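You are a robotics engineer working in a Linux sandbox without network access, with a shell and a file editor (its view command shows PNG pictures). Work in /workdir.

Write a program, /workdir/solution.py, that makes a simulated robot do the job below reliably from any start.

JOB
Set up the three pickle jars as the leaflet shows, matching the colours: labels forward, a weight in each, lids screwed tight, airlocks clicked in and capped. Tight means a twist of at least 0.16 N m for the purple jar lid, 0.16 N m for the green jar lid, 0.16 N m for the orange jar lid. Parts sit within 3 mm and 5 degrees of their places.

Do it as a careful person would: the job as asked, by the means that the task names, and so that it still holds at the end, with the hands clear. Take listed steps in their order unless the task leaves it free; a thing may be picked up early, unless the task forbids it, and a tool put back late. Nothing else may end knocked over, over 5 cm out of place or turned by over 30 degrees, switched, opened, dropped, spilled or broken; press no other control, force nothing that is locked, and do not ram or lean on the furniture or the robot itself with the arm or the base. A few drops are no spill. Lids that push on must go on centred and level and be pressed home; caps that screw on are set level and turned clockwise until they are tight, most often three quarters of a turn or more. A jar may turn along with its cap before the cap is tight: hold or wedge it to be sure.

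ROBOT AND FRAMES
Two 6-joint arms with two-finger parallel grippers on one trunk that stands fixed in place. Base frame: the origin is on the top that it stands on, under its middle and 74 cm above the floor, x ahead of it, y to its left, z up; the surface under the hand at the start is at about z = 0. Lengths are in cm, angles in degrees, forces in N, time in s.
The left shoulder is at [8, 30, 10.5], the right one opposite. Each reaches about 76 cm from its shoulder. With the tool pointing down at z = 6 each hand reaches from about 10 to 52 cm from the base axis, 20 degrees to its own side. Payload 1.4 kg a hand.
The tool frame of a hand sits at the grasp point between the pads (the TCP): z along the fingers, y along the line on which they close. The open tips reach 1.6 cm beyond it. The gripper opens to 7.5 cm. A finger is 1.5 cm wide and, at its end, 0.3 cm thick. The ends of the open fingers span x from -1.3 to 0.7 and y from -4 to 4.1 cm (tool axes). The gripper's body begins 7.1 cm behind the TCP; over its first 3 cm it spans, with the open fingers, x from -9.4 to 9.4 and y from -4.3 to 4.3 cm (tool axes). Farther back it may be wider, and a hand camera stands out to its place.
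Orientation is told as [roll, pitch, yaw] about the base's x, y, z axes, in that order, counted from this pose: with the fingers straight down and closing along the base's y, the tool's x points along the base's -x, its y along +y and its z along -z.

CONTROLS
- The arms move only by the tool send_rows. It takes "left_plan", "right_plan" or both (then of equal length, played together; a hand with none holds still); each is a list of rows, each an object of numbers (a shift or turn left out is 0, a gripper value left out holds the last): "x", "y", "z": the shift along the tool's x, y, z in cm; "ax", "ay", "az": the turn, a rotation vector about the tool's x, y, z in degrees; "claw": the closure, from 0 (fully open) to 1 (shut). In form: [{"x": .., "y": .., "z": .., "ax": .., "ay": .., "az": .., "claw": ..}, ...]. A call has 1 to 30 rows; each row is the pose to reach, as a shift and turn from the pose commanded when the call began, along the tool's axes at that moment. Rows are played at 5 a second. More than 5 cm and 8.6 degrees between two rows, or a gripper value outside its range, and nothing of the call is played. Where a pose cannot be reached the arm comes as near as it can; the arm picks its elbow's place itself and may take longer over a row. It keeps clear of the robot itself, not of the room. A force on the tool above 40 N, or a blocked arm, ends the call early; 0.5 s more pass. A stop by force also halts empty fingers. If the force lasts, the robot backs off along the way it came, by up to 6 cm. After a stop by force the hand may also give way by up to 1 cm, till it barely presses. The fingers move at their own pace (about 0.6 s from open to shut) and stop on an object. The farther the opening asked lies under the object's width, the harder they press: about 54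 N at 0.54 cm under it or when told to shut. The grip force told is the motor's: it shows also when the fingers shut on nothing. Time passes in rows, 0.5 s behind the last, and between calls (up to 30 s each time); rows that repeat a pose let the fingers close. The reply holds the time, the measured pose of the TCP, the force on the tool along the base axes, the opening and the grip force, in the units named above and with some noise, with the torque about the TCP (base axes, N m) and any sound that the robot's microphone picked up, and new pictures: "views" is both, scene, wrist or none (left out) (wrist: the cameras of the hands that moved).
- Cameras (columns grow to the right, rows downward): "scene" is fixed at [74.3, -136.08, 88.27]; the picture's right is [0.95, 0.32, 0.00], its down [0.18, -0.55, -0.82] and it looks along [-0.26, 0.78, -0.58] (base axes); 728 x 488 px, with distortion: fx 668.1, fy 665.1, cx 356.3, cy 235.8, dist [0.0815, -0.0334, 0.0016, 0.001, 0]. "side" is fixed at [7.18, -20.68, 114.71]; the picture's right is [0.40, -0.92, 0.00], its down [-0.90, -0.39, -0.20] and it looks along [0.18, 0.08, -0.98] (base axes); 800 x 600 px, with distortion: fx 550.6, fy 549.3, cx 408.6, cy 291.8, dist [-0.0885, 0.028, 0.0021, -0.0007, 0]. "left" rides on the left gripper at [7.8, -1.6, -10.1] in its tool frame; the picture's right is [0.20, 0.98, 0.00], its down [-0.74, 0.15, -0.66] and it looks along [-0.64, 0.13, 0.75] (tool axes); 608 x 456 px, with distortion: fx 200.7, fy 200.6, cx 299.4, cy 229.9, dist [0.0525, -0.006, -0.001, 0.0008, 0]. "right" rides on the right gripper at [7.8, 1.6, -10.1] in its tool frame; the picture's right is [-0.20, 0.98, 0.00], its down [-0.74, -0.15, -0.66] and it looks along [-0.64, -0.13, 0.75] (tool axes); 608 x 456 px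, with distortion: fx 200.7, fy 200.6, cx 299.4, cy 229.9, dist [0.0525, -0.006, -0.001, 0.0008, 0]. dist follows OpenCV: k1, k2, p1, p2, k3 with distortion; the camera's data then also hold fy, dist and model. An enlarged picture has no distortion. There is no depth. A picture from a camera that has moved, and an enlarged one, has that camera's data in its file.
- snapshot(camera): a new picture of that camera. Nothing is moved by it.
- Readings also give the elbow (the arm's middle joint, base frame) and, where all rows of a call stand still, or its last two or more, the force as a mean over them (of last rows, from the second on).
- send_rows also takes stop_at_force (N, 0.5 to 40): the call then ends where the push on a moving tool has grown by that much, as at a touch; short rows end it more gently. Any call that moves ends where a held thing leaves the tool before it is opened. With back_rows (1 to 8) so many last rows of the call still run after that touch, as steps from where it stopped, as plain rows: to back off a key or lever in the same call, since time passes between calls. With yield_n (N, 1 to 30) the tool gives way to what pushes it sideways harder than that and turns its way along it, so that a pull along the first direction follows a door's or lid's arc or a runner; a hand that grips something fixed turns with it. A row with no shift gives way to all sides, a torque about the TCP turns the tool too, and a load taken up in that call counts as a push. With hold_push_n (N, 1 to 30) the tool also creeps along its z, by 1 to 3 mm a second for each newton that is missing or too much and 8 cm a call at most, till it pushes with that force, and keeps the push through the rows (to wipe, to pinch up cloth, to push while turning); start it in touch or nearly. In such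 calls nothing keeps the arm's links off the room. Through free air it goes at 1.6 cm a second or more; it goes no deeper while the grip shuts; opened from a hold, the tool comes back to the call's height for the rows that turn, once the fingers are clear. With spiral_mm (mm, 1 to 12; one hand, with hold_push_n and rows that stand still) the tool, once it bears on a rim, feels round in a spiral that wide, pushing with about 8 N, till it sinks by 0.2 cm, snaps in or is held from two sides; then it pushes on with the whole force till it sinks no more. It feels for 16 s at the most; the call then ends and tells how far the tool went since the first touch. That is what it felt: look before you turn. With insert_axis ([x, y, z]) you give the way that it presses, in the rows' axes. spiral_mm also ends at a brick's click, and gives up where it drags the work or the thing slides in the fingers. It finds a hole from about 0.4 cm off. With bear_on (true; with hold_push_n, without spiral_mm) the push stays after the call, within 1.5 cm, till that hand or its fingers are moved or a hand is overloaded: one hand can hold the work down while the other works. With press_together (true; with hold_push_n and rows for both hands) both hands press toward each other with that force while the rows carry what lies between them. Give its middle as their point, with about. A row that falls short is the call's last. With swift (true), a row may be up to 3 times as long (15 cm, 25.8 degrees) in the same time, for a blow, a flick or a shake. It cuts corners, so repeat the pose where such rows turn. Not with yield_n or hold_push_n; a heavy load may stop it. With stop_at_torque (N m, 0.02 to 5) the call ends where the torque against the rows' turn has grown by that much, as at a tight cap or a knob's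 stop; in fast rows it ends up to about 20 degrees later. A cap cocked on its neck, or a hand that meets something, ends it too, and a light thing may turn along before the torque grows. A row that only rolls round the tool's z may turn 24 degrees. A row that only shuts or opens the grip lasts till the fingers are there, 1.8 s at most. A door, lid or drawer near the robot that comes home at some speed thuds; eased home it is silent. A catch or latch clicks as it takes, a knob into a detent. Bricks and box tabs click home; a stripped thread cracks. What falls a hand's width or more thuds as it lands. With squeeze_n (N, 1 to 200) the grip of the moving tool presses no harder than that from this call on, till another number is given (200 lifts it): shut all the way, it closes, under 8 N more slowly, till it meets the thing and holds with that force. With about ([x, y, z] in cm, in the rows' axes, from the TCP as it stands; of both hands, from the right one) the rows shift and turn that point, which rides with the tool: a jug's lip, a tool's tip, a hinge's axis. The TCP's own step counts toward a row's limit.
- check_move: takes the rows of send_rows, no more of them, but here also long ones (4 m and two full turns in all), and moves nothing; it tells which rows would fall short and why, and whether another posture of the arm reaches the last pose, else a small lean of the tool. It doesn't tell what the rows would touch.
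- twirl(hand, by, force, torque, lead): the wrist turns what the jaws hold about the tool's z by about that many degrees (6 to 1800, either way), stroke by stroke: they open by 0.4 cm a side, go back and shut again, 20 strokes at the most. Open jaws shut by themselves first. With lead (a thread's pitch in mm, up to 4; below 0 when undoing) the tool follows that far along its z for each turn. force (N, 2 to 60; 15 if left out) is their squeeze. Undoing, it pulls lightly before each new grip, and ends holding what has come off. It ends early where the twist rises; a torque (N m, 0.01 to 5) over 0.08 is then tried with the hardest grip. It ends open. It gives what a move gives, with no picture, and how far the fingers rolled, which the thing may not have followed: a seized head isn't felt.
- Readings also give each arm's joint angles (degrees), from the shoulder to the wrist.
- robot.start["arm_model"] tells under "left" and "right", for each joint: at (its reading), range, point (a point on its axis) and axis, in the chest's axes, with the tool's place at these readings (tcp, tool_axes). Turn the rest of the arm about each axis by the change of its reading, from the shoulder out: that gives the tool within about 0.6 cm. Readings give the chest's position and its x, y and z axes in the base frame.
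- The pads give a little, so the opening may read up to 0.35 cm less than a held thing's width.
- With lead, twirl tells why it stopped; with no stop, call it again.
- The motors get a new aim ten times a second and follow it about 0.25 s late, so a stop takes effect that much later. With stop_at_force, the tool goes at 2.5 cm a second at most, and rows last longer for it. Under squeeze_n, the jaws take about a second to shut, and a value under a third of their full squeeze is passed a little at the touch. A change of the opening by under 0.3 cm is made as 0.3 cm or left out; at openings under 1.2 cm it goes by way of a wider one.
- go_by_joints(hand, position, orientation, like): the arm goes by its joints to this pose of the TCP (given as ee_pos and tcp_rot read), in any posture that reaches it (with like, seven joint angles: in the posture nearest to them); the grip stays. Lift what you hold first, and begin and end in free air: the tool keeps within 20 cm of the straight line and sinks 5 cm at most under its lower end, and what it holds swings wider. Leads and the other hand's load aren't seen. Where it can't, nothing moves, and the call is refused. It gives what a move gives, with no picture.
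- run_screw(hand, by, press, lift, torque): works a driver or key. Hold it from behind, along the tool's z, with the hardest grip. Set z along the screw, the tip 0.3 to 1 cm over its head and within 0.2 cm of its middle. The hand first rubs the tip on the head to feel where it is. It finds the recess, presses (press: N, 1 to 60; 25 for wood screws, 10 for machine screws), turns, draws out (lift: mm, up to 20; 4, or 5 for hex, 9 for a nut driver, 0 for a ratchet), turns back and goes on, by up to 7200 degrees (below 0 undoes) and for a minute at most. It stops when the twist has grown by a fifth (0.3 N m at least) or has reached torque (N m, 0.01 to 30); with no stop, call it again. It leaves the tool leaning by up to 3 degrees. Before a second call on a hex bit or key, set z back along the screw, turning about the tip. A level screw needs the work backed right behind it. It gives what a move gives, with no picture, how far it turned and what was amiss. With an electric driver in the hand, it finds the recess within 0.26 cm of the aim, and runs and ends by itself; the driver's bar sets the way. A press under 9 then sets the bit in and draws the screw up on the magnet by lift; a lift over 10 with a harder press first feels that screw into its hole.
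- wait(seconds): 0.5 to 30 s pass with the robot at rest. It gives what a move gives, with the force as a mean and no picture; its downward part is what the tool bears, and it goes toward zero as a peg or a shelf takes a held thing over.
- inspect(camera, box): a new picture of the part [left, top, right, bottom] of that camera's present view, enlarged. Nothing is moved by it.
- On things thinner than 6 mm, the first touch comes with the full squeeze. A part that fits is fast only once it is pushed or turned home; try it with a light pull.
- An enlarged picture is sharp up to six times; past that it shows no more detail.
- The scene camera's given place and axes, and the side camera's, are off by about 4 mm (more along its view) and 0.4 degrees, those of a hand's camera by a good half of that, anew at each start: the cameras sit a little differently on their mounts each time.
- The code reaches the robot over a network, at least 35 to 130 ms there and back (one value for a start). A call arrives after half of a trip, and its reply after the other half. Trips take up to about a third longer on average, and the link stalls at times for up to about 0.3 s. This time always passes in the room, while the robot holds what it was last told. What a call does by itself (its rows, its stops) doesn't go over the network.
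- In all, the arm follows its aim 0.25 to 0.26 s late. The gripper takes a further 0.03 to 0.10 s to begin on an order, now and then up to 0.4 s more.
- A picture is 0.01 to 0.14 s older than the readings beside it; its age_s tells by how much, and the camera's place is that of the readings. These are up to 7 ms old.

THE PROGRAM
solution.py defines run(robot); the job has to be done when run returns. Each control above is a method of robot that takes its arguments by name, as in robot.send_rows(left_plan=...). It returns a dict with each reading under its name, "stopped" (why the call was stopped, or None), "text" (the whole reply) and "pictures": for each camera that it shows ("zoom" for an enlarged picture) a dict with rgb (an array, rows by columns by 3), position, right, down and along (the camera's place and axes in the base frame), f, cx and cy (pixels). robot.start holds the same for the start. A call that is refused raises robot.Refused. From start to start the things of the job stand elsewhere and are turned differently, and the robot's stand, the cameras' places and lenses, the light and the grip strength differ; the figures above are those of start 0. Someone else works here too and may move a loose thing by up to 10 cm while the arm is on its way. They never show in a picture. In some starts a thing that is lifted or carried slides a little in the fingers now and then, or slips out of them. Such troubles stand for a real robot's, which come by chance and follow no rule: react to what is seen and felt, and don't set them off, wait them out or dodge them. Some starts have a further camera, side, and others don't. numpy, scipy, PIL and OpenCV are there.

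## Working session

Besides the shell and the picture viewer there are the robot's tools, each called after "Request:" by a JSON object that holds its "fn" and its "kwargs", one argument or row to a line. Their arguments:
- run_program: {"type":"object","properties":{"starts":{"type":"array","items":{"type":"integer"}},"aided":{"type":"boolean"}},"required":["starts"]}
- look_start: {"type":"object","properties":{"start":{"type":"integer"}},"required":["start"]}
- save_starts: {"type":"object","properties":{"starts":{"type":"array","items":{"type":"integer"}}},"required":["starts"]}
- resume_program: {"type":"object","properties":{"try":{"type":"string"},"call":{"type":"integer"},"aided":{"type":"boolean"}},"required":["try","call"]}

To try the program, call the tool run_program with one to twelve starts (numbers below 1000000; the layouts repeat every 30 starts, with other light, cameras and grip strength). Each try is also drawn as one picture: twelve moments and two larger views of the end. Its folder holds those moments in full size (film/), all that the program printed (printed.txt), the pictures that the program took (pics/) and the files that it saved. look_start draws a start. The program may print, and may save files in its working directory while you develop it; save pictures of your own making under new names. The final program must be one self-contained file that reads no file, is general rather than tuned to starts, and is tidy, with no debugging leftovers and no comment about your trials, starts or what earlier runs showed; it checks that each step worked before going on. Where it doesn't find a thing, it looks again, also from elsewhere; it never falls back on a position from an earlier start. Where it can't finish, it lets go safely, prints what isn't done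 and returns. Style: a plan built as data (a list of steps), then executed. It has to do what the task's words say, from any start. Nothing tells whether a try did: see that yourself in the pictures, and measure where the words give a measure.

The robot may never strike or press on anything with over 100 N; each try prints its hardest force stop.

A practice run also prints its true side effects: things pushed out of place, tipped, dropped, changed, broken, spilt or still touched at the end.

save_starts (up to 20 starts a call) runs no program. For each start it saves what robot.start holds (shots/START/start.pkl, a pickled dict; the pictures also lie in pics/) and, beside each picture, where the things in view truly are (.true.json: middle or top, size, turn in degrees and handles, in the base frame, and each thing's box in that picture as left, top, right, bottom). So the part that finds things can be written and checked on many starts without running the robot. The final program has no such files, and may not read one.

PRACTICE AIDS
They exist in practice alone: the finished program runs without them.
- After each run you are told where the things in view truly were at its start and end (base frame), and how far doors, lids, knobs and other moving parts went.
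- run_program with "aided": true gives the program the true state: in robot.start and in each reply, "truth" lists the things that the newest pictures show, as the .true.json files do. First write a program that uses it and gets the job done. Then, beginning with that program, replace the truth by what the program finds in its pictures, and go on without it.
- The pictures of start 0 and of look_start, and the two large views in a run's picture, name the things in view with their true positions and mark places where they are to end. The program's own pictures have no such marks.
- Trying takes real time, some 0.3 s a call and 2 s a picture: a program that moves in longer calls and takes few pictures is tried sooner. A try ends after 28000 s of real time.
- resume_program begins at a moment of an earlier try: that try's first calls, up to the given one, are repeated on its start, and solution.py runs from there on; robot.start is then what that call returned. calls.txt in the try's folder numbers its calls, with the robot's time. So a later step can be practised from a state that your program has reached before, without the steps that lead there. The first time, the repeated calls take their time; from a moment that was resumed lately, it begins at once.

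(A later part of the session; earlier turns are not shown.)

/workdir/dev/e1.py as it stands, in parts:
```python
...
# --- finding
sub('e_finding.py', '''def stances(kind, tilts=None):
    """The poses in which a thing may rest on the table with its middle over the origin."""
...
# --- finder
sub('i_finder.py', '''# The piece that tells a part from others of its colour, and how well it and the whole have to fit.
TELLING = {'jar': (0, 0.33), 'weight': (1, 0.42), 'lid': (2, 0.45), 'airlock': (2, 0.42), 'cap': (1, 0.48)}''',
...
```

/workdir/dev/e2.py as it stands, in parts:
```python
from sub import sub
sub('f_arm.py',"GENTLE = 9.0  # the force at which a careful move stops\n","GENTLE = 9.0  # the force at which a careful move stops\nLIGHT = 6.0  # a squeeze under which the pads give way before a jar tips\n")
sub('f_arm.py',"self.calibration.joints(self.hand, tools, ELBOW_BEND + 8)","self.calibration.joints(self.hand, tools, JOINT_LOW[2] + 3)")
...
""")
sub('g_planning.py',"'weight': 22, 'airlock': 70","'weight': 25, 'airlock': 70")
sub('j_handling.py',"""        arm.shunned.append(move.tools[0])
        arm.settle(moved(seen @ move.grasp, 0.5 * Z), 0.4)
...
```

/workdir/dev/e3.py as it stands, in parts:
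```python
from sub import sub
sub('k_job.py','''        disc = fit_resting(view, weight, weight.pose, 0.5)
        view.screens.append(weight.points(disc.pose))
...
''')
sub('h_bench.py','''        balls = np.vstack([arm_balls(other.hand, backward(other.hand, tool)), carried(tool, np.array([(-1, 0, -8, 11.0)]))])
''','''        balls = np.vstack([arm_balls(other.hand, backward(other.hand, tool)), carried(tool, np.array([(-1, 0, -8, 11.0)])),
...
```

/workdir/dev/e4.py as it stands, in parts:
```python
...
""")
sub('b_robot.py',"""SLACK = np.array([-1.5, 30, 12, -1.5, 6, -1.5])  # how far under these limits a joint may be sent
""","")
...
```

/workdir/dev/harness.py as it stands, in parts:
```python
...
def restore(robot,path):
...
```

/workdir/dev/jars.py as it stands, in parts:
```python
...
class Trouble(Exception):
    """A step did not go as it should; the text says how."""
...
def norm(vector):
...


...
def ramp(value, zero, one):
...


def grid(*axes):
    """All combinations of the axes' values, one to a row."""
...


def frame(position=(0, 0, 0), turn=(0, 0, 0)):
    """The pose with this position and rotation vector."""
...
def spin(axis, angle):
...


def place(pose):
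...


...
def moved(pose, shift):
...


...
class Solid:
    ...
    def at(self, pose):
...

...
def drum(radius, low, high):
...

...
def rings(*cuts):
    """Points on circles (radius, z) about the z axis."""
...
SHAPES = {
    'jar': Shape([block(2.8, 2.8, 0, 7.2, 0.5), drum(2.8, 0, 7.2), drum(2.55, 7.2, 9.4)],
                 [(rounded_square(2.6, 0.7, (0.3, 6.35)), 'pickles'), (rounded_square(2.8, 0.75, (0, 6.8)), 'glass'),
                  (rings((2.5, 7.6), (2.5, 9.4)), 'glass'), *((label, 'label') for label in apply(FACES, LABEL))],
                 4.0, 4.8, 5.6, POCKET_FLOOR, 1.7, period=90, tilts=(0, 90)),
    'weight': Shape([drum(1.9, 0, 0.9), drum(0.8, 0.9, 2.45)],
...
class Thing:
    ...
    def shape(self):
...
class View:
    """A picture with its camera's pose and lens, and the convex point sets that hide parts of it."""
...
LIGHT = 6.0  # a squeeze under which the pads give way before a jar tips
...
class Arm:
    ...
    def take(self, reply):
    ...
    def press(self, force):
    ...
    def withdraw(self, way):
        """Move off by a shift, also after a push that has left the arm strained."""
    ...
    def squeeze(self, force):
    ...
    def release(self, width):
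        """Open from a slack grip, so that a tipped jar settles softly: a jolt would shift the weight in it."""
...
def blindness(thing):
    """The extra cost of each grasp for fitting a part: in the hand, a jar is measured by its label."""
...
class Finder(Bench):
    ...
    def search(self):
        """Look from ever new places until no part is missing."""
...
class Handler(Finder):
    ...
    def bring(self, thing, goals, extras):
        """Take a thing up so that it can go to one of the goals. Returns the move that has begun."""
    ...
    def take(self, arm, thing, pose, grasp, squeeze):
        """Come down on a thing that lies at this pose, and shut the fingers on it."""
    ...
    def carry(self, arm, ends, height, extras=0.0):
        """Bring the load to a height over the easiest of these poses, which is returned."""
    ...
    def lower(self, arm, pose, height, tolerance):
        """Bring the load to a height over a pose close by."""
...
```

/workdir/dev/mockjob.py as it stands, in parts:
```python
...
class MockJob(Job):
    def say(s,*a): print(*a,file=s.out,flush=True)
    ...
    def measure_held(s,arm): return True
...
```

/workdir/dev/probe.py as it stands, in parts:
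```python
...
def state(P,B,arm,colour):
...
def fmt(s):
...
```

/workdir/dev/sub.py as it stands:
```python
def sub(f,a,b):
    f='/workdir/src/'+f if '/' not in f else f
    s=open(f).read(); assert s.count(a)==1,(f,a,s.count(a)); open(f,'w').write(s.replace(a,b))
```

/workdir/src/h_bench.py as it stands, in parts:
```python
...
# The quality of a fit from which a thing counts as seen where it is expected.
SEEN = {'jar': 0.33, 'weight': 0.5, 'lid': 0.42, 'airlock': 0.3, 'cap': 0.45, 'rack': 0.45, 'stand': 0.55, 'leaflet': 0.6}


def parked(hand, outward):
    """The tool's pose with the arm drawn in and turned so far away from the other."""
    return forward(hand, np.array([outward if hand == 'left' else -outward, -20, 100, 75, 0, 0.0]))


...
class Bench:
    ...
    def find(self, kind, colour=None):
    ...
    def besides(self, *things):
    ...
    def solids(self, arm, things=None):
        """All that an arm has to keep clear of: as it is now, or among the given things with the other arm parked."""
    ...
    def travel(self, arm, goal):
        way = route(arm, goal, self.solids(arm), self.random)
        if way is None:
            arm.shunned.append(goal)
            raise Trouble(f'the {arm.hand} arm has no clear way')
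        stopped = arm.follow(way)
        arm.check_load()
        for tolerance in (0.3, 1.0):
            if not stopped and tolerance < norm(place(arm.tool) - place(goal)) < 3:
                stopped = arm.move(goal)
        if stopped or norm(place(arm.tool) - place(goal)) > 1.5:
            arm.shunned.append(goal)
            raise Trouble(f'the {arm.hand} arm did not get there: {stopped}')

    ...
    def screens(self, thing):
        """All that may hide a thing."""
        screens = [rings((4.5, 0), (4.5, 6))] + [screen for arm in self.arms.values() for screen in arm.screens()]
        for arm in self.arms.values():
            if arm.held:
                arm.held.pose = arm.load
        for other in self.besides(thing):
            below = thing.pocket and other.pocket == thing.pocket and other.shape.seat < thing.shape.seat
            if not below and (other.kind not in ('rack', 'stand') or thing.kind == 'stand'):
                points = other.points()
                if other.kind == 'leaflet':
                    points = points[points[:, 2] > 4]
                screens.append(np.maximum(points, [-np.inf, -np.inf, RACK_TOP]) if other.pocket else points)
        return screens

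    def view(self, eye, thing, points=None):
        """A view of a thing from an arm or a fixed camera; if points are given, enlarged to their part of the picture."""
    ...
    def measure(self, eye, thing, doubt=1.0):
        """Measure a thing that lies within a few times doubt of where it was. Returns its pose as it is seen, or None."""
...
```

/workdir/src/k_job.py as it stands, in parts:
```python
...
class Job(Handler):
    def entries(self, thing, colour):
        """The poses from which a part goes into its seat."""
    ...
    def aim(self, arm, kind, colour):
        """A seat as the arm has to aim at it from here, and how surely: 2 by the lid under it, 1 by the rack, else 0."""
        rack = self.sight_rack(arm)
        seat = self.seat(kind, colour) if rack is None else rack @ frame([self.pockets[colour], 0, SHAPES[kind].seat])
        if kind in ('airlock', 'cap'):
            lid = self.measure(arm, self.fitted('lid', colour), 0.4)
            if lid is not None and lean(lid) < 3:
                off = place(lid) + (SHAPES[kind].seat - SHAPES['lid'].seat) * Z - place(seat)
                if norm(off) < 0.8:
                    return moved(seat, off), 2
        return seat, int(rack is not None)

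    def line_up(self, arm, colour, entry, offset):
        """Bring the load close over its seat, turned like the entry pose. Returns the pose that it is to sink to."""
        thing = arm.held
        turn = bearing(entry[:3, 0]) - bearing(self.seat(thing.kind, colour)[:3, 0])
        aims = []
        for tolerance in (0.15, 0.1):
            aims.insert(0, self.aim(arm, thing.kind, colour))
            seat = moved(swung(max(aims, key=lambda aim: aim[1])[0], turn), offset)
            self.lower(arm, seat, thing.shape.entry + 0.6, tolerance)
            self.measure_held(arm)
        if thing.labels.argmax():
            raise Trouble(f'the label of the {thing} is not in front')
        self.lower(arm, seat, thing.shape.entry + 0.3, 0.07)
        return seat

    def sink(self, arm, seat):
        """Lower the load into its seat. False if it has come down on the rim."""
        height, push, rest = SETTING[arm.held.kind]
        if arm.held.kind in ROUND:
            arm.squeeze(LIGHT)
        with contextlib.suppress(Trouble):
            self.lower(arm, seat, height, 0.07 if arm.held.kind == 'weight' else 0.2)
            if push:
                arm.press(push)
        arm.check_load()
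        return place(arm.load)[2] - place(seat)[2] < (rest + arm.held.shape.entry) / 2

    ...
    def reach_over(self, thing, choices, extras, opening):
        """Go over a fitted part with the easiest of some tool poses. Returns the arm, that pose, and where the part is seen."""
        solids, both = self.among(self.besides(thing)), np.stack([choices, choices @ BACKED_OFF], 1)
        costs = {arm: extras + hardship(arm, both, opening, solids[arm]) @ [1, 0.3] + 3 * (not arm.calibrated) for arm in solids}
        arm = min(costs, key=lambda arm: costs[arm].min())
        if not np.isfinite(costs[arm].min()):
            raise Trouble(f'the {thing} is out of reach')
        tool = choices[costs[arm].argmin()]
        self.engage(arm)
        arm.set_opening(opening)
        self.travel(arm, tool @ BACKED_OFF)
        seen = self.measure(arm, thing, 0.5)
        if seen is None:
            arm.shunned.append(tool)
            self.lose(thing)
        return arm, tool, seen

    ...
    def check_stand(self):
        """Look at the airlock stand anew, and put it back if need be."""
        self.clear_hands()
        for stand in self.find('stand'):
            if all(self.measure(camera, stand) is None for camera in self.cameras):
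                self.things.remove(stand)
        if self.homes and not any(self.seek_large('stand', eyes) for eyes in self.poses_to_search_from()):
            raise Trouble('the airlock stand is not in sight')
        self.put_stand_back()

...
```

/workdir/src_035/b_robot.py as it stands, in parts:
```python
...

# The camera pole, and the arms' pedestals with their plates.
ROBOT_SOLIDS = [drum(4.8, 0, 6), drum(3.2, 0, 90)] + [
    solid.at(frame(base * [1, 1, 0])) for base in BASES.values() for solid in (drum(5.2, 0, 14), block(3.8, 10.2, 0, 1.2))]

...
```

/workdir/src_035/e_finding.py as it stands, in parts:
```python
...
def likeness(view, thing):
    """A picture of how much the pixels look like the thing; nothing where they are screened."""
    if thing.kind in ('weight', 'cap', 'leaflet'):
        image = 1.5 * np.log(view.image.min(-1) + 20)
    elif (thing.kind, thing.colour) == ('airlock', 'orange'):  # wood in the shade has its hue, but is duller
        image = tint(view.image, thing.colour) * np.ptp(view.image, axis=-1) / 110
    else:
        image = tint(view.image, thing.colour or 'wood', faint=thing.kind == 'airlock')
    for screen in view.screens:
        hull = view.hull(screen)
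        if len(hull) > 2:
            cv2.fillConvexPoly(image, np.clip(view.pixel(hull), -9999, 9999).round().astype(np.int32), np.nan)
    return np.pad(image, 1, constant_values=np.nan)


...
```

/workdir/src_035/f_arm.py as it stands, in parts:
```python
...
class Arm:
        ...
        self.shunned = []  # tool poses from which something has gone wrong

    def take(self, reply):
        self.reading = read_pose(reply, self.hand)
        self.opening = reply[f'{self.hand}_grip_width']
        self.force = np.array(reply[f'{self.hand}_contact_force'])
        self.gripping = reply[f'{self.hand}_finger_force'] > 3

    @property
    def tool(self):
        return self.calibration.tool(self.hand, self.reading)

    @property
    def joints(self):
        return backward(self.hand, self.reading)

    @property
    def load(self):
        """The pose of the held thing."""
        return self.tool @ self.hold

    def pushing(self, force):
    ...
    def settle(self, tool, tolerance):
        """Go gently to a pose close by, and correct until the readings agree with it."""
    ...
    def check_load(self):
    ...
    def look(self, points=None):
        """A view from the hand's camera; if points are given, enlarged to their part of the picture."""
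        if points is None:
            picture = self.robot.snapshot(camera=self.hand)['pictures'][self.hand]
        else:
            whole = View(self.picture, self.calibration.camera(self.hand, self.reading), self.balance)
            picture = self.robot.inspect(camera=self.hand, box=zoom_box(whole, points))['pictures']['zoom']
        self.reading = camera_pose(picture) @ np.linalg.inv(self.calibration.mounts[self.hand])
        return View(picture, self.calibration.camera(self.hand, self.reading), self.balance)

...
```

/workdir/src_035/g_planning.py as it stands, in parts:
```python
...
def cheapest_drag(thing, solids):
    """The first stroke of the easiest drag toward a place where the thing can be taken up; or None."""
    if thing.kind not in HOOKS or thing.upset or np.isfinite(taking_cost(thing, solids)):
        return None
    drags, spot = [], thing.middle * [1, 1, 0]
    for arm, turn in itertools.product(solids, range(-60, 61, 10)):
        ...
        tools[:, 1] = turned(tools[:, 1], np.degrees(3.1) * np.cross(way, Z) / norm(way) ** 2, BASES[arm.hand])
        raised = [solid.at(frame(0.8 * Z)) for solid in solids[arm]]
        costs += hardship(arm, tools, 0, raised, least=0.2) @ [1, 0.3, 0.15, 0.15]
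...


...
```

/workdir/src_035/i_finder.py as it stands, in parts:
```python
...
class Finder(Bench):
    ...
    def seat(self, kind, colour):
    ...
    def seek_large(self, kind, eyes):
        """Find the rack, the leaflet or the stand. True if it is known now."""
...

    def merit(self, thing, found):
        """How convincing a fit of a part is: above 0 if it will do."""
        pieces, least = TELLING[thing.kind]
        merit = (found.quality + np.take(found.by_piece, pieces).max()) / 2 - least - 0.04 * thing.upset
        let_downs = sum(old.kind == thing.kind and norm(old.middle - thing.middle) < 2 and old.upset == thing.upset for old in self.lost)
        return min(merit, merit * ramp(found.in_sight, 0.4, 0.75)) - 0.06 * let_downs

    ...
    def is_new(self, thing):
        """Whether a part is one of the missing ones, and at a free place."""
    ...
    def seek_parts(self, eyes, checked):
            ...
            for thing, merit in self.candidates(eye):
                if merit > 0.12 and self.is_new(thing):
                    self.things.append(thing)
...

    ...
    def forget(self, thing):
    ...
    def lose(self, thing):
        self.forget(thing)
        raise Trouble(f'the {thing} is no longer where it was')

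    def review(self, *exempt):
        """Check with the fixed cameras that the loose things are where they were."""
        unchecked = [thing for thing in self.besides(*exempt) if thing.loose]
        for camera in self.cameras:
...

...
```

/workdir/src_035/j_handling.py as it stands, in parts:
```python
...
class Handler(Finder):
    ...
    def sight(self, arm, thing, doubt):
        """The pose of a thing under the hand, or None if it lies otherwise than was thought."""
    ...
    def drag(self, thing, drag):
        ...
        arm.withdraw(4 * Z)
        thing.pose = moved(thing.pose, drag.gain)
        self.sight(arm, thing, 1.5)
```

```bash
cd /workdir && cp -r src src_036 && cd dev && cat > e5.py <<'E'
from sub import sub
sub('b_robot.py','''# The camera pole, and the arms' pedestals with their plates.
ROBOT_SOLIDS = [drum(4.8, 0, 6), drum(3.2, 0, 90)] + [
''','''# The mast, which leans back, and the arms' pedestals with their plates.
ROBOT_SOLIDS = [drum(4.8, 0, 6), drum(3.2, 0, 90), drum(2.2, 0, 62).at(frame(6 * Z, -18 * Y))] + [
''')
sub('h_bench.py','''SEEN = {''','''SEEN = {''')
sub('h_bench.py','''

def parked(hand, outward):''','''
# Convex point sets that make up the robot's mast: foot, strut, neck and head.
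MAST = [rings((4.6, 0), (4.6, 5), (3.2, 9)), np.vstack([rings((1.7, 6)), rings((1.9, 54)) - 15.7 * X]),
        np.vstack([rings((2, 54)) - 15.7 * X, rings((2, 64)) - 13 * X]), grid((-13.5, -8.5), (-5.5, 5.5), (62.5, 68))]


def parked(hand, outward):''')
sub('h_bench.py','''screens = [rings((4.5, 0), (4.5, 6))] + [screen''','''screens = MAST + [screen''')
sub('e_finding.py','''np.log(view.image.min(-1) + 20)''','''np.log((view.image * np.float32([1, 1.05, 1.2])).min(-1) + 20)  # they are a warm white''')
sub('i_finder.py','''    def merit(self, thing, found):''','''    def let_downs(self, thing):
        """How often a part like this has been thought to lie here, and was then missed."""
        return sum(old.kind == thing.kind and norm(old.middle - thing.middle) < 2 and old.upset == thing.upset for old in self.lost)

    def merit(self, thing, found):''')
sub('i_finder.py''',''' - least - 0.04 * thing.upset
        let_downs = sum(old.kind == thing.kind and norm(old.middle - thing.middle) < 2 and old.upset == thing.upset for old in self.lost)
        return min(merit, merit * ramp(found.in_sight, 0.4, 0.75)) - 0.06 * let_downs''',''' - least - 0.1 * thing.upset
        return min(merit, merit * ramp(found.in_sight, 0.4, 0.75)) - 0.06 * self.let_downs(thing)''')
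sub('i_finder.py','''                if merit > 0.12 and self.is_new(thing):''','''                if merit > 0.12 and self.is_new(thing) and not thing.upset:''')
sub('i_finder.py','''for thing in self.besides(*exempt) if thing.loose]''','''for thing in self.besides(*exempt) if thing.loose and not self.let_downs(thing)]''')
sub('g_planning.py','''raised = [solid.at(frame(0.8 * Z)) for solid in solids[arm]]''','''raised = [solid.at(frame(1.8 * Z)) for solid in solids[arm]]  # the stretched arm sags''')
sub('j_handling.py','''        raise Trouble(f'the {thing} is out of reach')

    def clear_for''','''        self.forget(thing)
        raise Trouble(f'the {thing} is out of reach')

    def clear_for''')
sub('j_handling.py','''        thing.pose = moved(thing.pose, drag.gain)
        self.sight(arm, thing, 1.5)
''','''        for pose in moved(thing.pose, np.outer((1, 0.5, 0), drag.gain)):
            thing.pose = pose
            if self.measure(arm, thing, 1.5) is not None:
                return
        self.lose(thing)
''')
sub('k_job.py','''        if kind in ('airlock', 'cap'):
            lid''','''        if kind in ('airlock', 'cap') and place(arm.camera)[2] > SHAPES['lid'].seat + 3.3:
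            lid''')
sub('k_job.py','''                if norm(off) < 0.8:''','''                if norm(off[:2]) < 0.6 and abs(off[2]) < 0.7:''')
sub('k_job.py','''        aims = []
''','''        too_low = thing.shape.seat + 4.5 - place(arm.camera)[2]  # seen edge-on, a seat's distance is unsure
        if too_low > 0:
            with contextlib.suppress(Trouble):
                arm.settle(moved(arm.tool, too_low * Z), 0.4)
        aims = []
''')
sub('k_job.py','''        """Lower the load into its seat. False if it has come down on the rim."""''','''        """Lower the load into its seat. False if it has come down on the rim, or beside it."""''')
sub('k_job.py','''        arm.check_load()
        return place(arm.load)''','''        arm.check_load()
        if arm.held.kind == 'airlock' and norm(place(arm.load) - place(self.seat('airlock', arm.held.colour))) > 0.95:
            return False
        return place(arm.load)''')
sub('k_job.py','''            if all(self.measure(camera, stand) is None for camera in self.cameras):
                self.things.remove(stand)
''','''            self.things.remove(stand)
            if not self.seek_large('stand', self.cameras) and any(self.measure(eye, stand) is not None for eye in self.cameras):
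                self.things.append(stand)
''')
sub('f_arm.py','''    @property
    def load(self):''','''    @property
    def camera(self):
        return self.calibration.camera(self.hand, self.reading)

    @property
    def load(self):''')
sub('f_arm.py','''View(self.picture, self.calibration.camera(self.hand, self.reading), self.balance)''','''View(self.picture, self.camera, self.balance)''')
sub('f_arm.py','''View(picture, self.calibration.camera(self.hand, self.reading), self.balance)''','''View(picture, self.camera, self.balance)''')
E
python e5.py && ./build.sh; cat wdrift.py; cat probe.py | head -60; head -30 t6.py
```

```text
import sys,re,glob,numpy as np
for run in sorted(glob.glob('/workdir/runs/*_start*')):
    if not re.search(sys.argv[1],run): continue
    try: L=open(run+'/log.txt').read().split('\n')
    except: continue
    jars={}; W=[]; step=''
    for l in L:
        m=re.search(r'== (screw_lid|click_airlock|put_in weight|put_in cap)',l)
        if m: step=m[1].split()[-1][:5]
        m=re.search(r'~ (jar of \w+|pickle weight) \[(.*?)\] -> \[(.*?)\]',l)
        if not m: continue
        a,b=[np.array([float(x) for x in s.split(',')]) for s in (m[2],m[3])]
        if m[1].startswith('jar'): jars[m[1]]=b
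        elif abs(b[2]-8.4)<0.15:
            w=next((w for w in W if np.linalg.norm(w['p']-b)<1.5),None)
            if w is None: W.append(dict(p=b,first=b,d={}))
            else: w['d'][step]=w['d'].get(step,0)+(b-w['p'])[:2]; w['p']=b
    out=[]
    for w in W:
        j=min(jars.values(),key=lambda j:np.linalg.norm((j-w['p'])[:2]))
        f=lambda v:'(%.1f %.1f)'%tuple(v[:2]+0.0)
        out.append('%.2f set%s '%(np.linalg.norm((w['p']-j)[:2]),f(w['first']-j))+' '.join(k+f(v) for k,v in w['d'].items()))
    if out: print(run.split('/')[-1],*out,sep=' | ')
from full import *
def spy(P,B,colour):
    """after every send: true jar / lid / weight state."""
    osend=Arm.send; seat=B.seat('jar',colour); P.spying=False
    def send(arm,rows,**o):
        r=osend(arm,rows,**o)
        if not P.spying: return r
        seen={}
        for cam in (arm.hand,'scene'):
            if len(seen)>=3: break
            for t in P.robot.snapshot(camera=cam)['truth']:
                if norm(np.array(t['centre'][:2])-place(seat)[:2])<2:
                    k=t['name'].split()[-1 if 'jar of' not in t['name'] else 0]
                    seen.setdefault(k,[t['centre'],t['tilt'],t['yaw']])
        P.say('SPY',len(rows),list(o)[:1],*(f'{k} {v}' for k,v in sorted(seen.items())))
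        return r
    Arm.send=send
def state(P,B,arm,colour):
    seat=B.seat('jar',colour); seen={}
    for cam in (arm.hand,'scene','side'):
        if len(seen)>=3 or cam not in P.start['pictures'] and cam=='side' and len(B.cameras)<2: break
        for t in P.robot.snapshot(camera=cam)['truth']:
            if norm(np.array(t['centre'][:2])-place(seat)[:2])<2:
                k=t['name'].split()[-1 if 'jar of' not in t['name'] else 0]
                seen.setdefault(k,t)
    return seen
def fmt(s):
    g=lambda k:s.get(k,{'centre':[0,0,0],'tilt':-1,'yaw':0})
    return 'lid %.1f %.1f %.1f t%d y%d jar %.1f %.1f w %.1f %.1f'%(*g('lid')['centre'],g('jar')['tilt'],g('lid')['yaw'],*g('jar')['centre'][:2],*g('weight')['centre'][:2])
def strokes(P,B,colour,variants,n=4):
    B.put_in('lid',colour); lid=B.fitted('lid',colour)
    azimuths,tilts=grid(AZIMUTHS,(20,30,40)).T; grip=lid.shape.grip_z*Z
    arm,_,seen=B.reach_over(lid,frame(place(lid.pose)+grip)@facing(azimuths,tilts)@frame(-Z),tilts/20,FULLY_OPEN)
    point=place(seen)+grip; tools=B.stroke(arm,lid,point); B.travel(arm,within_limits(arm,tools[0]@BACKED_OFF)); tot=0
    def one(sign,squeeze=30,push=0,soft=0,tag=''):
        nonlocal tot
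        ts=tools[::sign]; sunk=tot/900
        if norm(between(arm.tool,ts[0])[3:])>20: arm.follow(moved(ts[::-1],-sunk*Z))
        arm.settle(moved(ts[0],-sunk*Z),0.15); arm.grip(lid,squeeze); start=arm.tool
        angles=5*sign*np.arange(1,len(ts))
        turns=moved(turned(start,np.outer(-angles,Z),point),np.outer(-angles/900*(not push),Z))
        arm.follow(turns,stop_at_torque=0.3,**(arm.pushing(push) if push else {}))
        tot+=sign*norm(between(start,arm.tool)[3:]); a=fmt(state(P,B,arm,colour)); m=''
        if soft:
            arm.send([{'claw':1.0}]*3,squeeze_n=soft); m=fmt(state(P,B,arm,colour))[:21]
        arm.set_opening(7.2)
        P.say('EXP',tag,sign,a,'|',m,'|',fmt(state(P,B,arm,colour)))
    P.say('EXP start',fmt(state(P,B,arm,colour)))
    one(1,6,3,0,'first')
    for v in variants:
        for sign in (1,-1):
            for _ in range(n): one(sign,*v,tag=str(v))
from mockjob import *
i=int(sys.argv[1])
ot=Bench.travel
def travel(s,arm,goal):
    st=arm.joints
    try: ot(s,arm,goal)
    except Trouble as e:
        print('FAIL',e,'start',st,'now',arm.joints,'goal',arm.calibration.joints(arm.hand,goal),between(arm.tool,goal)); import traceback; traceback.print_stack(limit=4); raise SystemExit
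Bench.travel=travel
R,B=setup(i,open('/dev/null','w')); B.engage(B.arms['right']); B.execute(B.plan())
```

```bash
cd /workdir/dev && python - <<'E'
from sub import sub
sub('k_job.py','''norm(place(arm.load) - place(self.seat('airlock', arm.held.colour))) > 0.95''','''norm((place(arm.load) - place(self.seat('airlock', arm.held.colour)))[:2]) > 0.8''')
E
./build.sh; cat > wkick.py <<'E'
import sys,re,glob,numpy as np,collections
out=collections.defaultdict(list); n=collections.Counter()
for run in sorted(glob.glob('/workdir/runs/*_start*')):
    if not re.search(sys.argv[1],run): continue
    try: L=open(run+'/log.txt').read().split('\n')
    except: continue
    step=''
    for l in L:
        m=re.search(r'== (put_in lid|put_in airlock|put_in weight|put_in cap)',l)
        if m: step=m[1].split()[-1]; n[step]+=1
        if step=='lid' and 'stop_at_torque' in l: step='screw'; n[step]+=1
        if step=='airlock' and "'squeeze_n': 200" in l: step='click'; n[step]+=1
        m=re.search(r'^(\[\d+\]).*~ pickle weight \[(.*?)\] -> \[(.*?)\] yaw (\S+) (\S+)',l)
        if not m: continue
        a,b=[np.array([float(x) for x in s.split(',')]) for s in (m[2],m[3])]
        if abs(a[2]-8.4)<0.15 and abs(b[2]-8.4)<0.15 and step!='weight' and 0.17<np.linalg.norm(a-b)<1.5:
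            out[step].append('%s%s %.2f/%d'%(run.split('/')[-1].replace('start',''),m[1],np.linalg.norm(a-b),abs((float(m[4])-float(m[5])+180)%360-180)))
for k in n: print(k,n[k],out[k])
E
python wkick.py '03[5-6]'; python wkick.py '029|031'
```

```text
weight 30 []
lid 33 ['035_5[566] 0.20/0', '035_8[668] 0.20/1', '036_75[578] 0.20/0', '036_81[375] 0.40/24']
screw 30 ['035_19[745] 0.36/1', '035_8[720] 0.22/0', '036_77[705] 0.22/1']
airlock 31 ['036_70[710] 0.33/1', '036_70[715] 0.17/0', '036_70[734] 0.22/0', '036_70[740] 0.22/0']
click 27 []
cap 27 ['035_5[992] 0.22/0']
weight 38 []
lid 35 ['029_11[613] 0.22/0', '029_16[462] 0.22/1', '031_3[445] 0.22/0', '031_8[766] 0.20/1']
screw 30 ['029_14[485] 0.28/1', '029_14[557] 0.36/0', '031_0[662] 0.20/0', '031_25[628] 0.20/0', '031_3[490] 0.22/0', '031_8[737] 0.42/2', '031_8[809] 0.50/3', '031_9[536] 0.32/2']
airlock 31 ['031_1[716] 0.32/0', '031_25[919] 0.20/1', '031_3[675] 0.20/0', '031_9[828] 0.20/1']
click 30 []
cap 31 []
```

```bash
cd /workdir/dev && ls ../runs/036_start81/cp_* | head -12 | tr '\n' ' '; (OMP_NUM_THREADS=1 nohup python mockjob.py > /tmp/mock_all.txt 2>&1 &) ; cat > lidexp.py <<'E'
from probe import *
def run(robot,cp,colour,variants,n):
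    P,B,_=restore(robot,cp); harness_cap()
    thing=B.find('lid',colour)[0]; arm=B.bring(thing,B.entries(thing,colour),blindness(thing)).arm
    entry=B.carry(arm,B.entries(thing,colour),1.5); rng=np.random.default_rng(1)
    seat=B.line_up(arm,colour,entry,0*Z); grasp=np.linalg.inv(arm.hold)
    w=lambda s:np.array([*s['weight']['centre'][:2],s['weight']['yaw']]) if 'weight' in s else np.full(3,np.nan)
    for i in range(n):
        for name,(sq,height,push) in variants.items():
            off=0.13*spin(Z,137.5*i)[:3,0]; aim=moved(seat,off)
            B.lower(arm,aim,1.7,0.07); s0=state(P,B,arm,colour)
            arm.squeeze(sq)
            with contextlib.suppress(Trouble):
                B.lower(arm,aim,height,0.2)
                if push: arm.press(push)
            z=place(arm.load)[2]-place(seat)[2]; s1=state(P,B,arm,colour)
            arm.held=None; arm.release(7.4); s2=state(P,B,arm,colour)
            P.say('EXP',name,i,'z %.2f'%z,'|',fmt(s0)[:18],'|',fmt(s1),'|',fmt(s2),'| d',w(s1)-w(s0),w(s2)-w(s1))
            arm.withdraw(2*Z); thing.pose=moved(seat,0.8*Z); seen=B.measure(arm,thing,0.3)
            B.take(arm,thing,moved(seat,0.8*Z) if seen is None else moved(seat,(place(seen)-place(seat))*[1,1,0]+0.8*Z),grasp,LIGHT); arm.withdraw(1.5*Z); arm.squeeze(40); B.measure_held(arm)
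def harness_cap():
    import harness; harness.CAP=5000
E
cat > ../solution.py <<'E'
import sys; sys.path.insert(0,'/workdir/dev')
import lidexp, glob
def run(robot): lidexp.run(robot, glob.glob('/workdir/runs/036_start81/cp_*_345.pkl')[0], 'orange', {'A':(6,1.1,3),'B':(6,1.15,0),'C':(6,1.55,0)}, 12)
E
```

```text
../runs/036_start81/cp_00_86.pkl ../runs/036_start81/cp_01_86.pkl ../runs/036_start81/cp_02_86.pkl ../runs/036_start81/cp_03_144.pkl ../runs/036_start81/cp_04_204.pkl ../runs/036_start81/cp_05_234.pkl ../runs/036_start81/cp_06_267.pkl ../runs/036_start81/cp_07_315.pkl ../runs/036_start81/cp_08_345.pkl ../runs/036_start81/cp_09_438.pkl ../runs/036_start81/cp_10_527.pkl ../runs/036_start81/cp_11_608.pkl 
```

Request:
{"fn": "resume_program", "kwargs": {
  "try": "036_start81",
  "call": 345,
  "aided": true
}}

```text
start 81: the program crashed; ended at 1095 s after 676 calls; force stops 0; side effects: pj lid carrots on the floor; picture: runs/037_start81/film.png
truly, at the start (base frame, cm): jar of cabbage middle [22.5, 7.9, 4.7], turned -55.0 degrees; pickle weight middle [53.7, -51.7, 1.2], turned 11.0 degrees; airlock cap middle [67.8, -27.9, 0.8], turned 121.0 degrees; jar of beans middle [20.4, -11.7, 4.7], turned 139.0 degrees; pickle weight middle [61.6, -19.1, 1.2], turned 35.0 degrees; airlock cap middle [26.3, -33.2, 0.8], turned -25.0 degrees; jar of carrots middle [43.7, -8.5, 4.7], turned -148.0 degrees; pickle weight middle [55.0, -23.9, 1.2], turned 17.0 degrees; airlock cap middle [58.0, -66.9, 0.8], turned 11.0 degrees; purple jar lid middle [32.8, 0.6, 1.2], turned 167.0 degrees; purple airlock middle [51.5, -40.1, 1.5], turned -77.0 degrees; green jar lid middle [38.9, 14.9, 1.2], turned 147.0 degrees; green airlock middle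 [63.9, -58.6, 1.5], turned 2.0 degrees; orange jar lid middle [22.3, -23.9, 1.2], turned -167.0 degrees; orange airlock middle [40.6, -38.5, 1.5], turned 155.0 degrees
truly, at the end (base frame, cm): jar of cabbage middle [33.1, -16.3, 5.5], turned -45.0 degrees; pickle weight middle [47.5, -30.4, 8.4], turned 39.0 degrees; airlock cap middle [67.8, -27.9, 0.8], turned 121.0 degrees; jar of beans middle [40.3, -23.3, 5.5], turned -45.0 degrees; pickle weight middle [40.3, -23.3, 8.4], turned 30.0 degrees; airlock cap middle [26.3, -33.2, 0.8], turned -25.0 degrees; jar of carrots middle [47.4, -30.3, 5.5], turned -45.0 degrees; pickle weight middle [33.2, -16.3, 8.4], turned 72.0 degrees; airlock cap middle [58.0, -66.9, 0.8], turned 11.0 degrees; purple jar lid middle [32.8, 0.6, 1.2], turned 167.0 degrees; purple airlock middle [51.5, -40.1, 1.5], turned -77.0 degrees; green jar lid middle [38.9, 14.9, 1.2], turned 147.0 degrees; green airlock middle [63.9, -58.6, 1.5], turned 2.0 degrees; orange jar lid middle [34.2, -37.9, 3.4], turned -127.0 degrees; orange airlock middle [40.6, -38.5, 1.5], turned 155.0 degrees; airlock stand middle [65.8, -41.0, 0.9], turned -45.0 degrees
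Traceback (most recent call last):
  File "solution.py", line 3, in run
    def run(robot): lidexp.run(robot, glob.glob('/workdir/runs/036_start81/cp_*_345.pkl')[0], 'orange', {'A':(6,1.1,3),'B':(6,1.15,0),'C':(6,1.55,0)}, 12)
                    ~~~~~~~~~~^^^^^^^^^^^^^^^^^^^^^^^^^^^^^^^^^^^^^^^^^^^^^^^^^^^^^^^^^^^^^^^^^^^^^^^^^^^^^^^^^^^^^^^^^^^^^^^^^^^^^^^^^^^^^^^^^^^^^^^^^^^^
  File "/workdir/dev/lidexp.py", line 20, in run
    B.take(arm,thing,moved(seat,0.8*Z) if seen is None else moved(seat,(place(seen)-place(seat))*[1,1,0]+0.8*Z),grasp,LIGHT); arm.withdraw(1.5*Z); arm.squeeze(40); B.measure_held(arm)
    ~~~~~~^^^^^^^^^^^^^^^^^^^^^^^^^^^^^^^^^^^^^^^^^^^^^^^^^^^^^^^^^^^^^^^^^^^^^^^^^^^^^^^^^^^^^^^^^^^^^^^^^^^^^^^^^^^^^^^^^^
  File "/workdir/dev/jars.py", line 1940, in take
    arm.grip(thing, squeeze, width_for(thing, grasp))
    ~~~~~~~~^^^^^^^^^^^^^^^^^^^^^^^^^^^^^^^^^^^^^^^^^
  File "/workdir/dev/jars.py", line 1035, in grip
    raise Trouble(f'the fingers did not close on the {thing}')
jars.Trouble: the fingers did not close on the orange lid
```

```bash
cd /workdir/dev && grep EXP ../runs/037_start81/log.txt | tr -s ' ' | cut -c1-210; tail -35 /tmp/mock_all.txt | cut -c1-160
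```

```text
[376] EXP A 0 z 0.75 | lid 47.6 -30.5 11. | lid 47.4 -30.5 10.9 t1 y-133 jar 47.4 -30.4 w 47.5 -30.6 | lid 47.4 -30.4 10.8 t0 y-133 jar 47.4 -30.4 w 47.5 -30.6 | d [ 0.1 -0.1 0. ] [0. 0. 0.]
[389] EXP B 0 z 1.34 | lid 47.5 -30.4 11. | lid 47.5 -30.4 11.4 t0 y-133 jar 47.3 -30.4 w 47.4 -30.6 | lid 47.3 -30.4 10.8 t0 y-133 jar 47.3 -30.4 w 47.5 -30.5 | d [0. 0. 0.] [0.1 0.1 0. ]
[404] EXP C 0 z 1.60 | lid 47.5 -30.5 11. | lid 47.5 -30.6 11.7 t0 y-133 jar 47.3 -30.4 w 47.2 -30.7 | lid 47.7 -30.6 11.1 t0 y-135 jar 47.3 -30.4 w 47.2 -30.7 | d [0. 0. 0.] [0. 0. 0.]
[419] EXP A 1 z 0.64 | lid 47.2 -30.5 11. | lid 47.3 -30.4 10.8 t0 y-135 jar 47.3 -30.4 w 47.2 -30.7 | lid 47.3 -30.4 10.8 t0 y-135 jar 47.3 -30.4 w 47.2 -30.7 | d [ 0. 0. -1.] [0. 0. 0.]
[435] EXP B 1 z 1.24 | lid 47.3 -30.4 11. | lid 47.3 -30.4 11.3 t0 y-135 jar 47.4 -30.3 w 47.4 -30.6 | lid 47.4 -30.3 10.8 t0 y-135 jar 47.4 -30.3 w 47.4 -30.6 | d [0. 0. 0.] [0. 0. 0.]
[450] EXP C 1 z 1.62 | lid 47.3 -30.3 11. | lid 47.4 -30.4 11.7 t0 y-135 jar 47.4 -30.3 w 47.4 -30.6 | lid 47.4 -30.3 10.8 t0 y-135 jar 47.4 -30.3 w 47.4 -30.6 | d [0. 0. 0.] [0. 0. 0.]
[466] EXP A 2 z 1.12 | lid 47.4 -30.6 11. | lid 47.5 -30.6 11.3 t0 y-134 jar 47.3 -30.4 w 47.3 -30.4 | lid 47.5 -30.6 11.1 t0 y-134 jar 47.3 -30.4 w 47.3 -30.4 | d [0. 0. 0.] [0. 0. 0.]
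[481] EXP B 2 z 1.30 | lid 47.4 -30.7 11. | lid 47.5 -30.6 11.4 t0 y-134 jar 47.3 -30.4 w 47.3 -30.4 | lid 47.6 -30.6 11.1 t0 y-134 jar 47.3 -30.4 w 47.3 -30.4 | d [0. 0. 0.] [0. 0. 0.]
[500] EXP C 2 z 1.70 | lid 47.4 -30.7 12. | lid 47.4 -30.7 11.9 t0 y-133 jar 47.3 -30.4 w 47.3 -30.4 | lid 47.4 -30.4 10.8 t0 y-134 jar 47.4 -30.4 w 47.3 -30.7 | d [0. 0. 0.] [ 0. -0.3 0. ]
[517] EXP A 3 z 0.73 | lid 47.4 -30.4 11. | lid 47.4 -30.4 10.8 t0 y-134 jar 47.4 -30.4 w 47.4 -30.7 | lid 47.4 -30.4 10.8 t0 y-134 jar 47.4 -30.4 w 47.4 -30.7 | d [0. 0. 0.] [0. 0. 0.]
[534] EXP B 3 z 1.18 | lid 47.5 -30.4 11. | lid 47.4 -30.4 11.2 t0 y-134 jar 47.4 -30.4 w 47.4 -30.6 | lid 47.4 -30.4 10.8 t0 y-134 jar 47.4 -30.4 w 47.4 -30.6 | d [0. 0. 0.] [0. 0. 0.]
[551] EXP C 3 z 1.55 | lid 47.5 -30.4 11. | lid 47.5 -30.4 11.6 t0 y-134 jar 47.4 -30.4 w 47.4 -30.6 | lid 47.4 -30.4 10.8 t0 y-133 jar 47.4 -30.4 w 47.4 -30.6 | d [0. 0. 0.] [0. 0. 0.]
[566] EXP A 4 z 0.71 | lid 47.2 -30.4 11. | lid 47.3 -30.5 10.8 t0 y-133 jar 47.3 -30.5 w 47.6 -30.5 | lid 47.4 -30.4 10.8 t0 y-133 jar 47.4 -30.4 w 47.6 -30.5 | d [0. 0. 0.] [0. 0. 0.]
[585] EXP B 4 z 1.27 | lid 47.2 -30.5 11. | lid 47.3 -30.5 11.4 t0 y-133 jar 47.4 -30.4 w 47.5 -30.3 | lid 47.4 -30.4 10.8 t0 y-133 jar 47.4 -30.4 w 47.5 -30.3 | d [0. 0. 0.] [0. 0. 0.]
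[597] EXP C 4 z 1.64 | lid 47.2 -30.5 11. | lid 47.2 -30.5 11.7 t0 y-133 jar 47.3 -30.4 w 47.3 -30.4 | lid 47.3 -30.4 10.8 t0 y-133 jar 47.3 -30.4 w 47.3 -30.4 | d [0. 0. 0.] [0. 0. 0.]
[613] EXP A 5 z 1.05 | lid 47.5 -30.5 11. | lid 47.7 -30.5 11.2 t0 y-133 jar 47.4 -30.3 w 47.2 -30.4 | lid 47.4 -30.3 10.8 t0 y-132 jar 47.4 -30.3 w 47.2 -30.4 | d [0. 0. 0.] [0. 0. 0.]
[628] EXP B 5 z 1.23 | lid 47.4 -30.5 11. | lid 47.4 -30.6 11.3 t0 y-132 jar 47.3 -30.4 w 47.4 -30.6 | lid 47.4 -30.4 10.8 t0 y-131 jar 47.4 -30.4 w 47.4 -30.6 | d [0. 0. 0.] [0. 0. 0.]
[643] EXP C 5 z 1.69 | lid 47.5 -30.5 11. | lid 47.5 -30.5 11.7 t0 y-131 jar 47.4 -30.4 w 47.6 -30.2 | lid 47.4 -30.5 10.8 t0 y-133 jar 47.4 -30.5 w 47.6 -30.3 | d [0. 0. 0.] [ 0. -0.1 0. ]
[661] EXP A 6 z 0.74 | lid 47.3 -30.4 11. | lid 47.3 -30.4 10.8 t0 y-133 jar 47.4 -30.4 w 47.6 -30.1 | lid 47.4 -30.3 10.8 t0 y-133 jar 47.4 -30.3 w 47.6 -30.1 | d [0. 0.1 0. ] [0. 0. 0.]
[678] EXP B 6 z 1.31 | lid 47.3 -30.4 11. | lid 47.2 -30.4 11.4 t0 y-133 jar 47.4 -30.5 w 47.1 -30.3 | lid 47.4 -30.5 10.8 t0 y-131 jar 47.4 -30.5 w 47.2 -30.3 | d [0. 0. 0.] [0.1 0. 0. ]
[692] EXP C 6 z 1.65 | lid 47.3 -30.4 11. | lid 47.4 -30.4 11.7 t0 y-131 jar 47.4 -30.4 w 47.3 -30.0 | lid 47.4 -30.4 10.8 t0 y-130 jar 47.4 -30.4 w 47.3 -30.0 | d [0. 0. 0.] [0. 0. 0.]
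[707] EXP A 7 z 1.22 | lid 47.3 -30.6 11. | lid 47.3 -30.6 11.4 t0 y-130 jar 47.4 -30.3 w 47.3 -30.0 | lid 47.4 -30.3 10.8 t0 y-128 jar 47.4 -30.3 w 47.3 -30.1 | d [0. 0. 0.] [ 0. -0.1 0. ]
[722] EXP B 7 z 1.35 | lid 47.3 -30.6 11. | lid 47.3 -30.6 11.4 t0 y-128 jar 47.4 -30.5 w 47.4 -30.7 | lid 47.4 -30.5 10.8 t0 y-128 jar 47.4 -30.5 w 47.4 -30.7 | d [0. 0. 0.] [0. 0. 0.]
[736] EXP C 7 z 1.59 | lid 47.3 -30.6 11. | lid 47.3 -30.6 11.6 t0 y-128 jar 47.4 -30.4 w 47.1 -30.2 | lid 47.4 -30.4 10.8 t0 y-127 jar 47.4 -30.4 w 47.1 -30.3 | d [0. 0. 0.] [ 0. -0.1 0. ]
[756] EXP A 8 z 0.86 | lid 47.5 -30.5 11. | lid 47.4 -30.5 11.0 t0 y-128 jar 47.4 -30.4 w 47.4 -30.6 | lid 47.4 -30.5 10.8 t0 y-128 jar 47.4 -30.5 w 47.4 -30.6 | d [ 0.3 -0.5 0. ] [0. 0. 0.]
[772] EXP B 8 z 1.14 | lid 47.6 -30.5 11. | lid 47.6 -30.5 11.2 t0 y-127 jar 47.3 -30.4 w 47.0 -30.2 | lid 47.4 -30.5 10.8 t0 y-101 jar 47.4 -30.5 w 47.4 -30.5 | d [0. 0. 0.] [ 0.4 -0.3 -5. ]
[787] EXP C 8 z 1.55 | lid 47.5 -30.4 11. | lid 47.5 -30.4 11.6 t0 y-101 jar 47.4 -30.5 w 47.4 -30.5 | lid 47.4 -30.5 10.8 t0 y-102 jar 47.4 -30.5 w 47.6 -30.3 | d [0. 0. 0.] [0.2 0.2 0. ]
[806] EXP A 9 z 0.80 | lid 47.3 -30.5 11. | lid 47.3 -30.4 10.9 t0 y-101 jar 47.3 -30.4 w 47.0 -30.3 | lid 47.3 -30.4 10.8 t0 y-101 jar 47.3 -30.4 w 47.0 -30.3 | d [-0.1 0.1 0. ] [0. 0. 0.]
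[820] EXP B 9 z 1.19 | lid 47.2 -30.4 11. | lid 47.1 -30.5 11.3 t0 y-101 jar 47.3 -30.4 w 47.3 -30.5 | lid 47.3 -30.4 10.8 t0 y-99 jar 47.3 -30.4 w 47.2 -30.5 | d [0. 0. 0.] [-0.1 0. 0. ]
[833] EXP C 9 z 1.73 | lid 47.3 -30.4 11. | lid 47.2 -30.4 11.8 t0 y-98 jar 47.4 -30.4 w 47.3 -30.3 | lid 47.4 -30.4 10.8 t0 y-98 jar 47.4 -30.4 w 47.3 -30.3 | d [0. 0. 0.] [0. 0. 0.]
[848] EXP A 10 z 0.90 | lid 47.4 -30.6 11. | lid 47.4 -30.5 11.0 t0 y-97 jar 47.4 -30.5 w 47.3 -30.7 | lid 47.3 -30.5 10.8 t0 y-96 jar 47.3 -30.4 w 47.3 -30.7 | d [-0.1 -0.1 0. ] [0. 0. 0.]
[864] EXP B 10 z 1.23 | lid 47.4 -30.6 11. | lid 47.3 -30.6 11.3 t0 y-95 jar 47.3 -30.5 w 47.3 -30.7 | lid 47.3 -30.5 10.8 t0 y-96 jar 47.3 -30.5 w 47.3 -30.7 | d [0. 0. 0.] [0. 0. 0.]
[879] EXP C 10 z 1.45 | lid 47.4 -30.6 11. | lid 47.3 -30.6 11.5 t0 y-95 jar 47.4 -30.4 w 47.7 -30.5 | lid 47.4 -30.5 10.8 t0 y-96 jar 47.4 -30.5 w 47.7 -30.5 | d [0. 0. 0.] [0. 0. 0.]
[895] EXP A 11 z 0.77 | lid 47.4 -30.4 11. | lid 47.4 -30.4 10.8 t0 y-95 jar 47.4 -30.3 w 47.5 -30.4 | lid 47.4 -30.3 10.8 t0 y-95 jar 47.4 -30.3 w 47.5 -30.4 | d [0.1 0. 0. ] [0. 0. 0.]
[909] EXP B 11 z 1.33 | lid 47.4 -30.3 11. | lid 47.4 -30.4 11.4 t0 y-95 jar 47.4 -30.4 w 47.4 -30.5 | lid 0.0 0.0 0.0 t0 y0 jar 47.4 -30.4 w 47.5 -30.5 | d [0. 0. 0.] [0.1 0. 0. ]
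1 ok missing 0 calls 368 rows 2663 cpu 23 picks 21 drags 2 clears 1 worst 9.6 stroke 125 left True []
0 ok missing 0 calls 372 rows 2731 cpu 35 picks 20 drags 6 clears 1 worst 15.9 stroke 125 left False []
2 ok missing 0 calls 346 rows 2481 cpu 32 picks 19 drags 4 clears 1 worst 12.8 stroke 125 left False []
3 ok missing 0 calls 355 rows 2521 cpu 34 picks 21 drags 2 clears 0 worst 12.4 stroke 125 left False []
4 ok missing 0 calls 367 rows 2684 cpu 23 picks 20 drags 3 clears 0 worst 12.3 stroke 125 left True []
5 ok missing 0 calls 347 rows 2512 cpu 26 picks 20 drags 2 clears 0 worst 13.4 stroke 125 left False []
7 ok missing 0 calls 288 rows 2046 cpu 9 picks 16 drags 0 clears 0 worst 7.3 stroke 125 left False []
6 ok missing 0 calls 391 rows 2956 cpu 38 picks 23 drags 3 clears 1 worst 12.1 stroke 125 left False []
8 ok missing 0 calls 331 rows 2443 cpu 18 picks 19 drags 0 clears 0 worst 13.7 stroke 125 left True []
10 ok missing 0 calls 301 rows 2169 cpu 12 picks 17 drags 0 clears 0 worst 7.0 stroke 125 left False []
9 ok missing 0 calls 389 rows 2875 cpu 27 picks 22 drags 5 clears 1 worst 14.2 stroke 125 left False []
11 ok missing 0 calls 397 rows 3072 cpu 14 picks 22 drags 2 clears 0 worst 22.8 stroke 105 left True []
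12 ok missing 0 calls 346 rows 2461 cpu 19 picks 20 drags 2 clears 1 worst 7.4 stroke 125 left False []
13 ok missing 0 calls 373 rows 2937 cpu 26 picks 21 drags 1 clears 0 worst 9.4 stroke 125 left True []
14 ok missing 0 calls 326 rows 2456 cpu 28 picks 18 drags 0 clears 0 worst 14.6 stroke 125 left True []
15 ok missing 0 calls 340 rows 2414 cpu 26 picks 19 drags 4 clears 1 worst 7.5 stroke 125 left False []
16 ok missing 0 calls 337 rows 2425 cpu 24 picks 19 drags 3 clears 0 worst 12.0 stroke 125 left False []
17 ok missing 0 calls 342 rows 2479 cpu 19 picks 19 drags 2 clears 0 worst 14.4 stroke 125 left True []
18 ok missing 0 calls 321 rows 2270 cpu 18 picks 19 drags 0 clears 0 worst 13.6 stroke 125 left False []
19 ok missing 0 calls 333 rows 2387 cpu 25 picks 20 drags 0 clears 0 worst 14.2 stroke 125 left False []
20 ok missing 0 calls 385 rows 2825 cpu 32 picks 22 drags 3 clears 1 worst 11.2 stroke 125 left True []
21 ok missing 0 calls 329 rows 2393 cpu 24 picks 19 drags 1 clears 0 worst 8.3 stroke 125 left False []
22 ok missing 0 calls 340 rows 2435 cpu 24 picks 20 drags 0 clears 0 worst 13.6 stroke 125 left True []
23 ok missing 0 calls 333 rows 2440 cpu 30 picks 19 drags 2 clears 0 worst 11.6 stroke 125 left False []
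24 ok missing 0 calls 314 rows 2192 cpu 24 picks 18 drags 1 clears 0 worst 14.0 stroke 125 left False []
26 ok missing 0 calls 306 rows 2239 cpu 13 picks 17 drags 0 clears 0 worst 9.1 stroke 125 left True []
25 ok missing 0 calls 365 rows 2656 cpu 29 picks 21 drags 3 clears 0 worst 11.7 stroke 125 left False []
27 ok missing 0 calls 322 rows 2408 cpu 22 picks 19 drags 0 clears 0 worst 9.5 stroke 125 left False []
28 ok missing 0 calls 376 rows 2713 cpu 21 picks 22 drags 3 clears 1 worst 9.5 stroke 125 left False []
29 ok missing 0 calls 309 rows 2190 cpu 17 picks 18 drags 0 clears 0 worst 9.1 stroke 125 left False []
```

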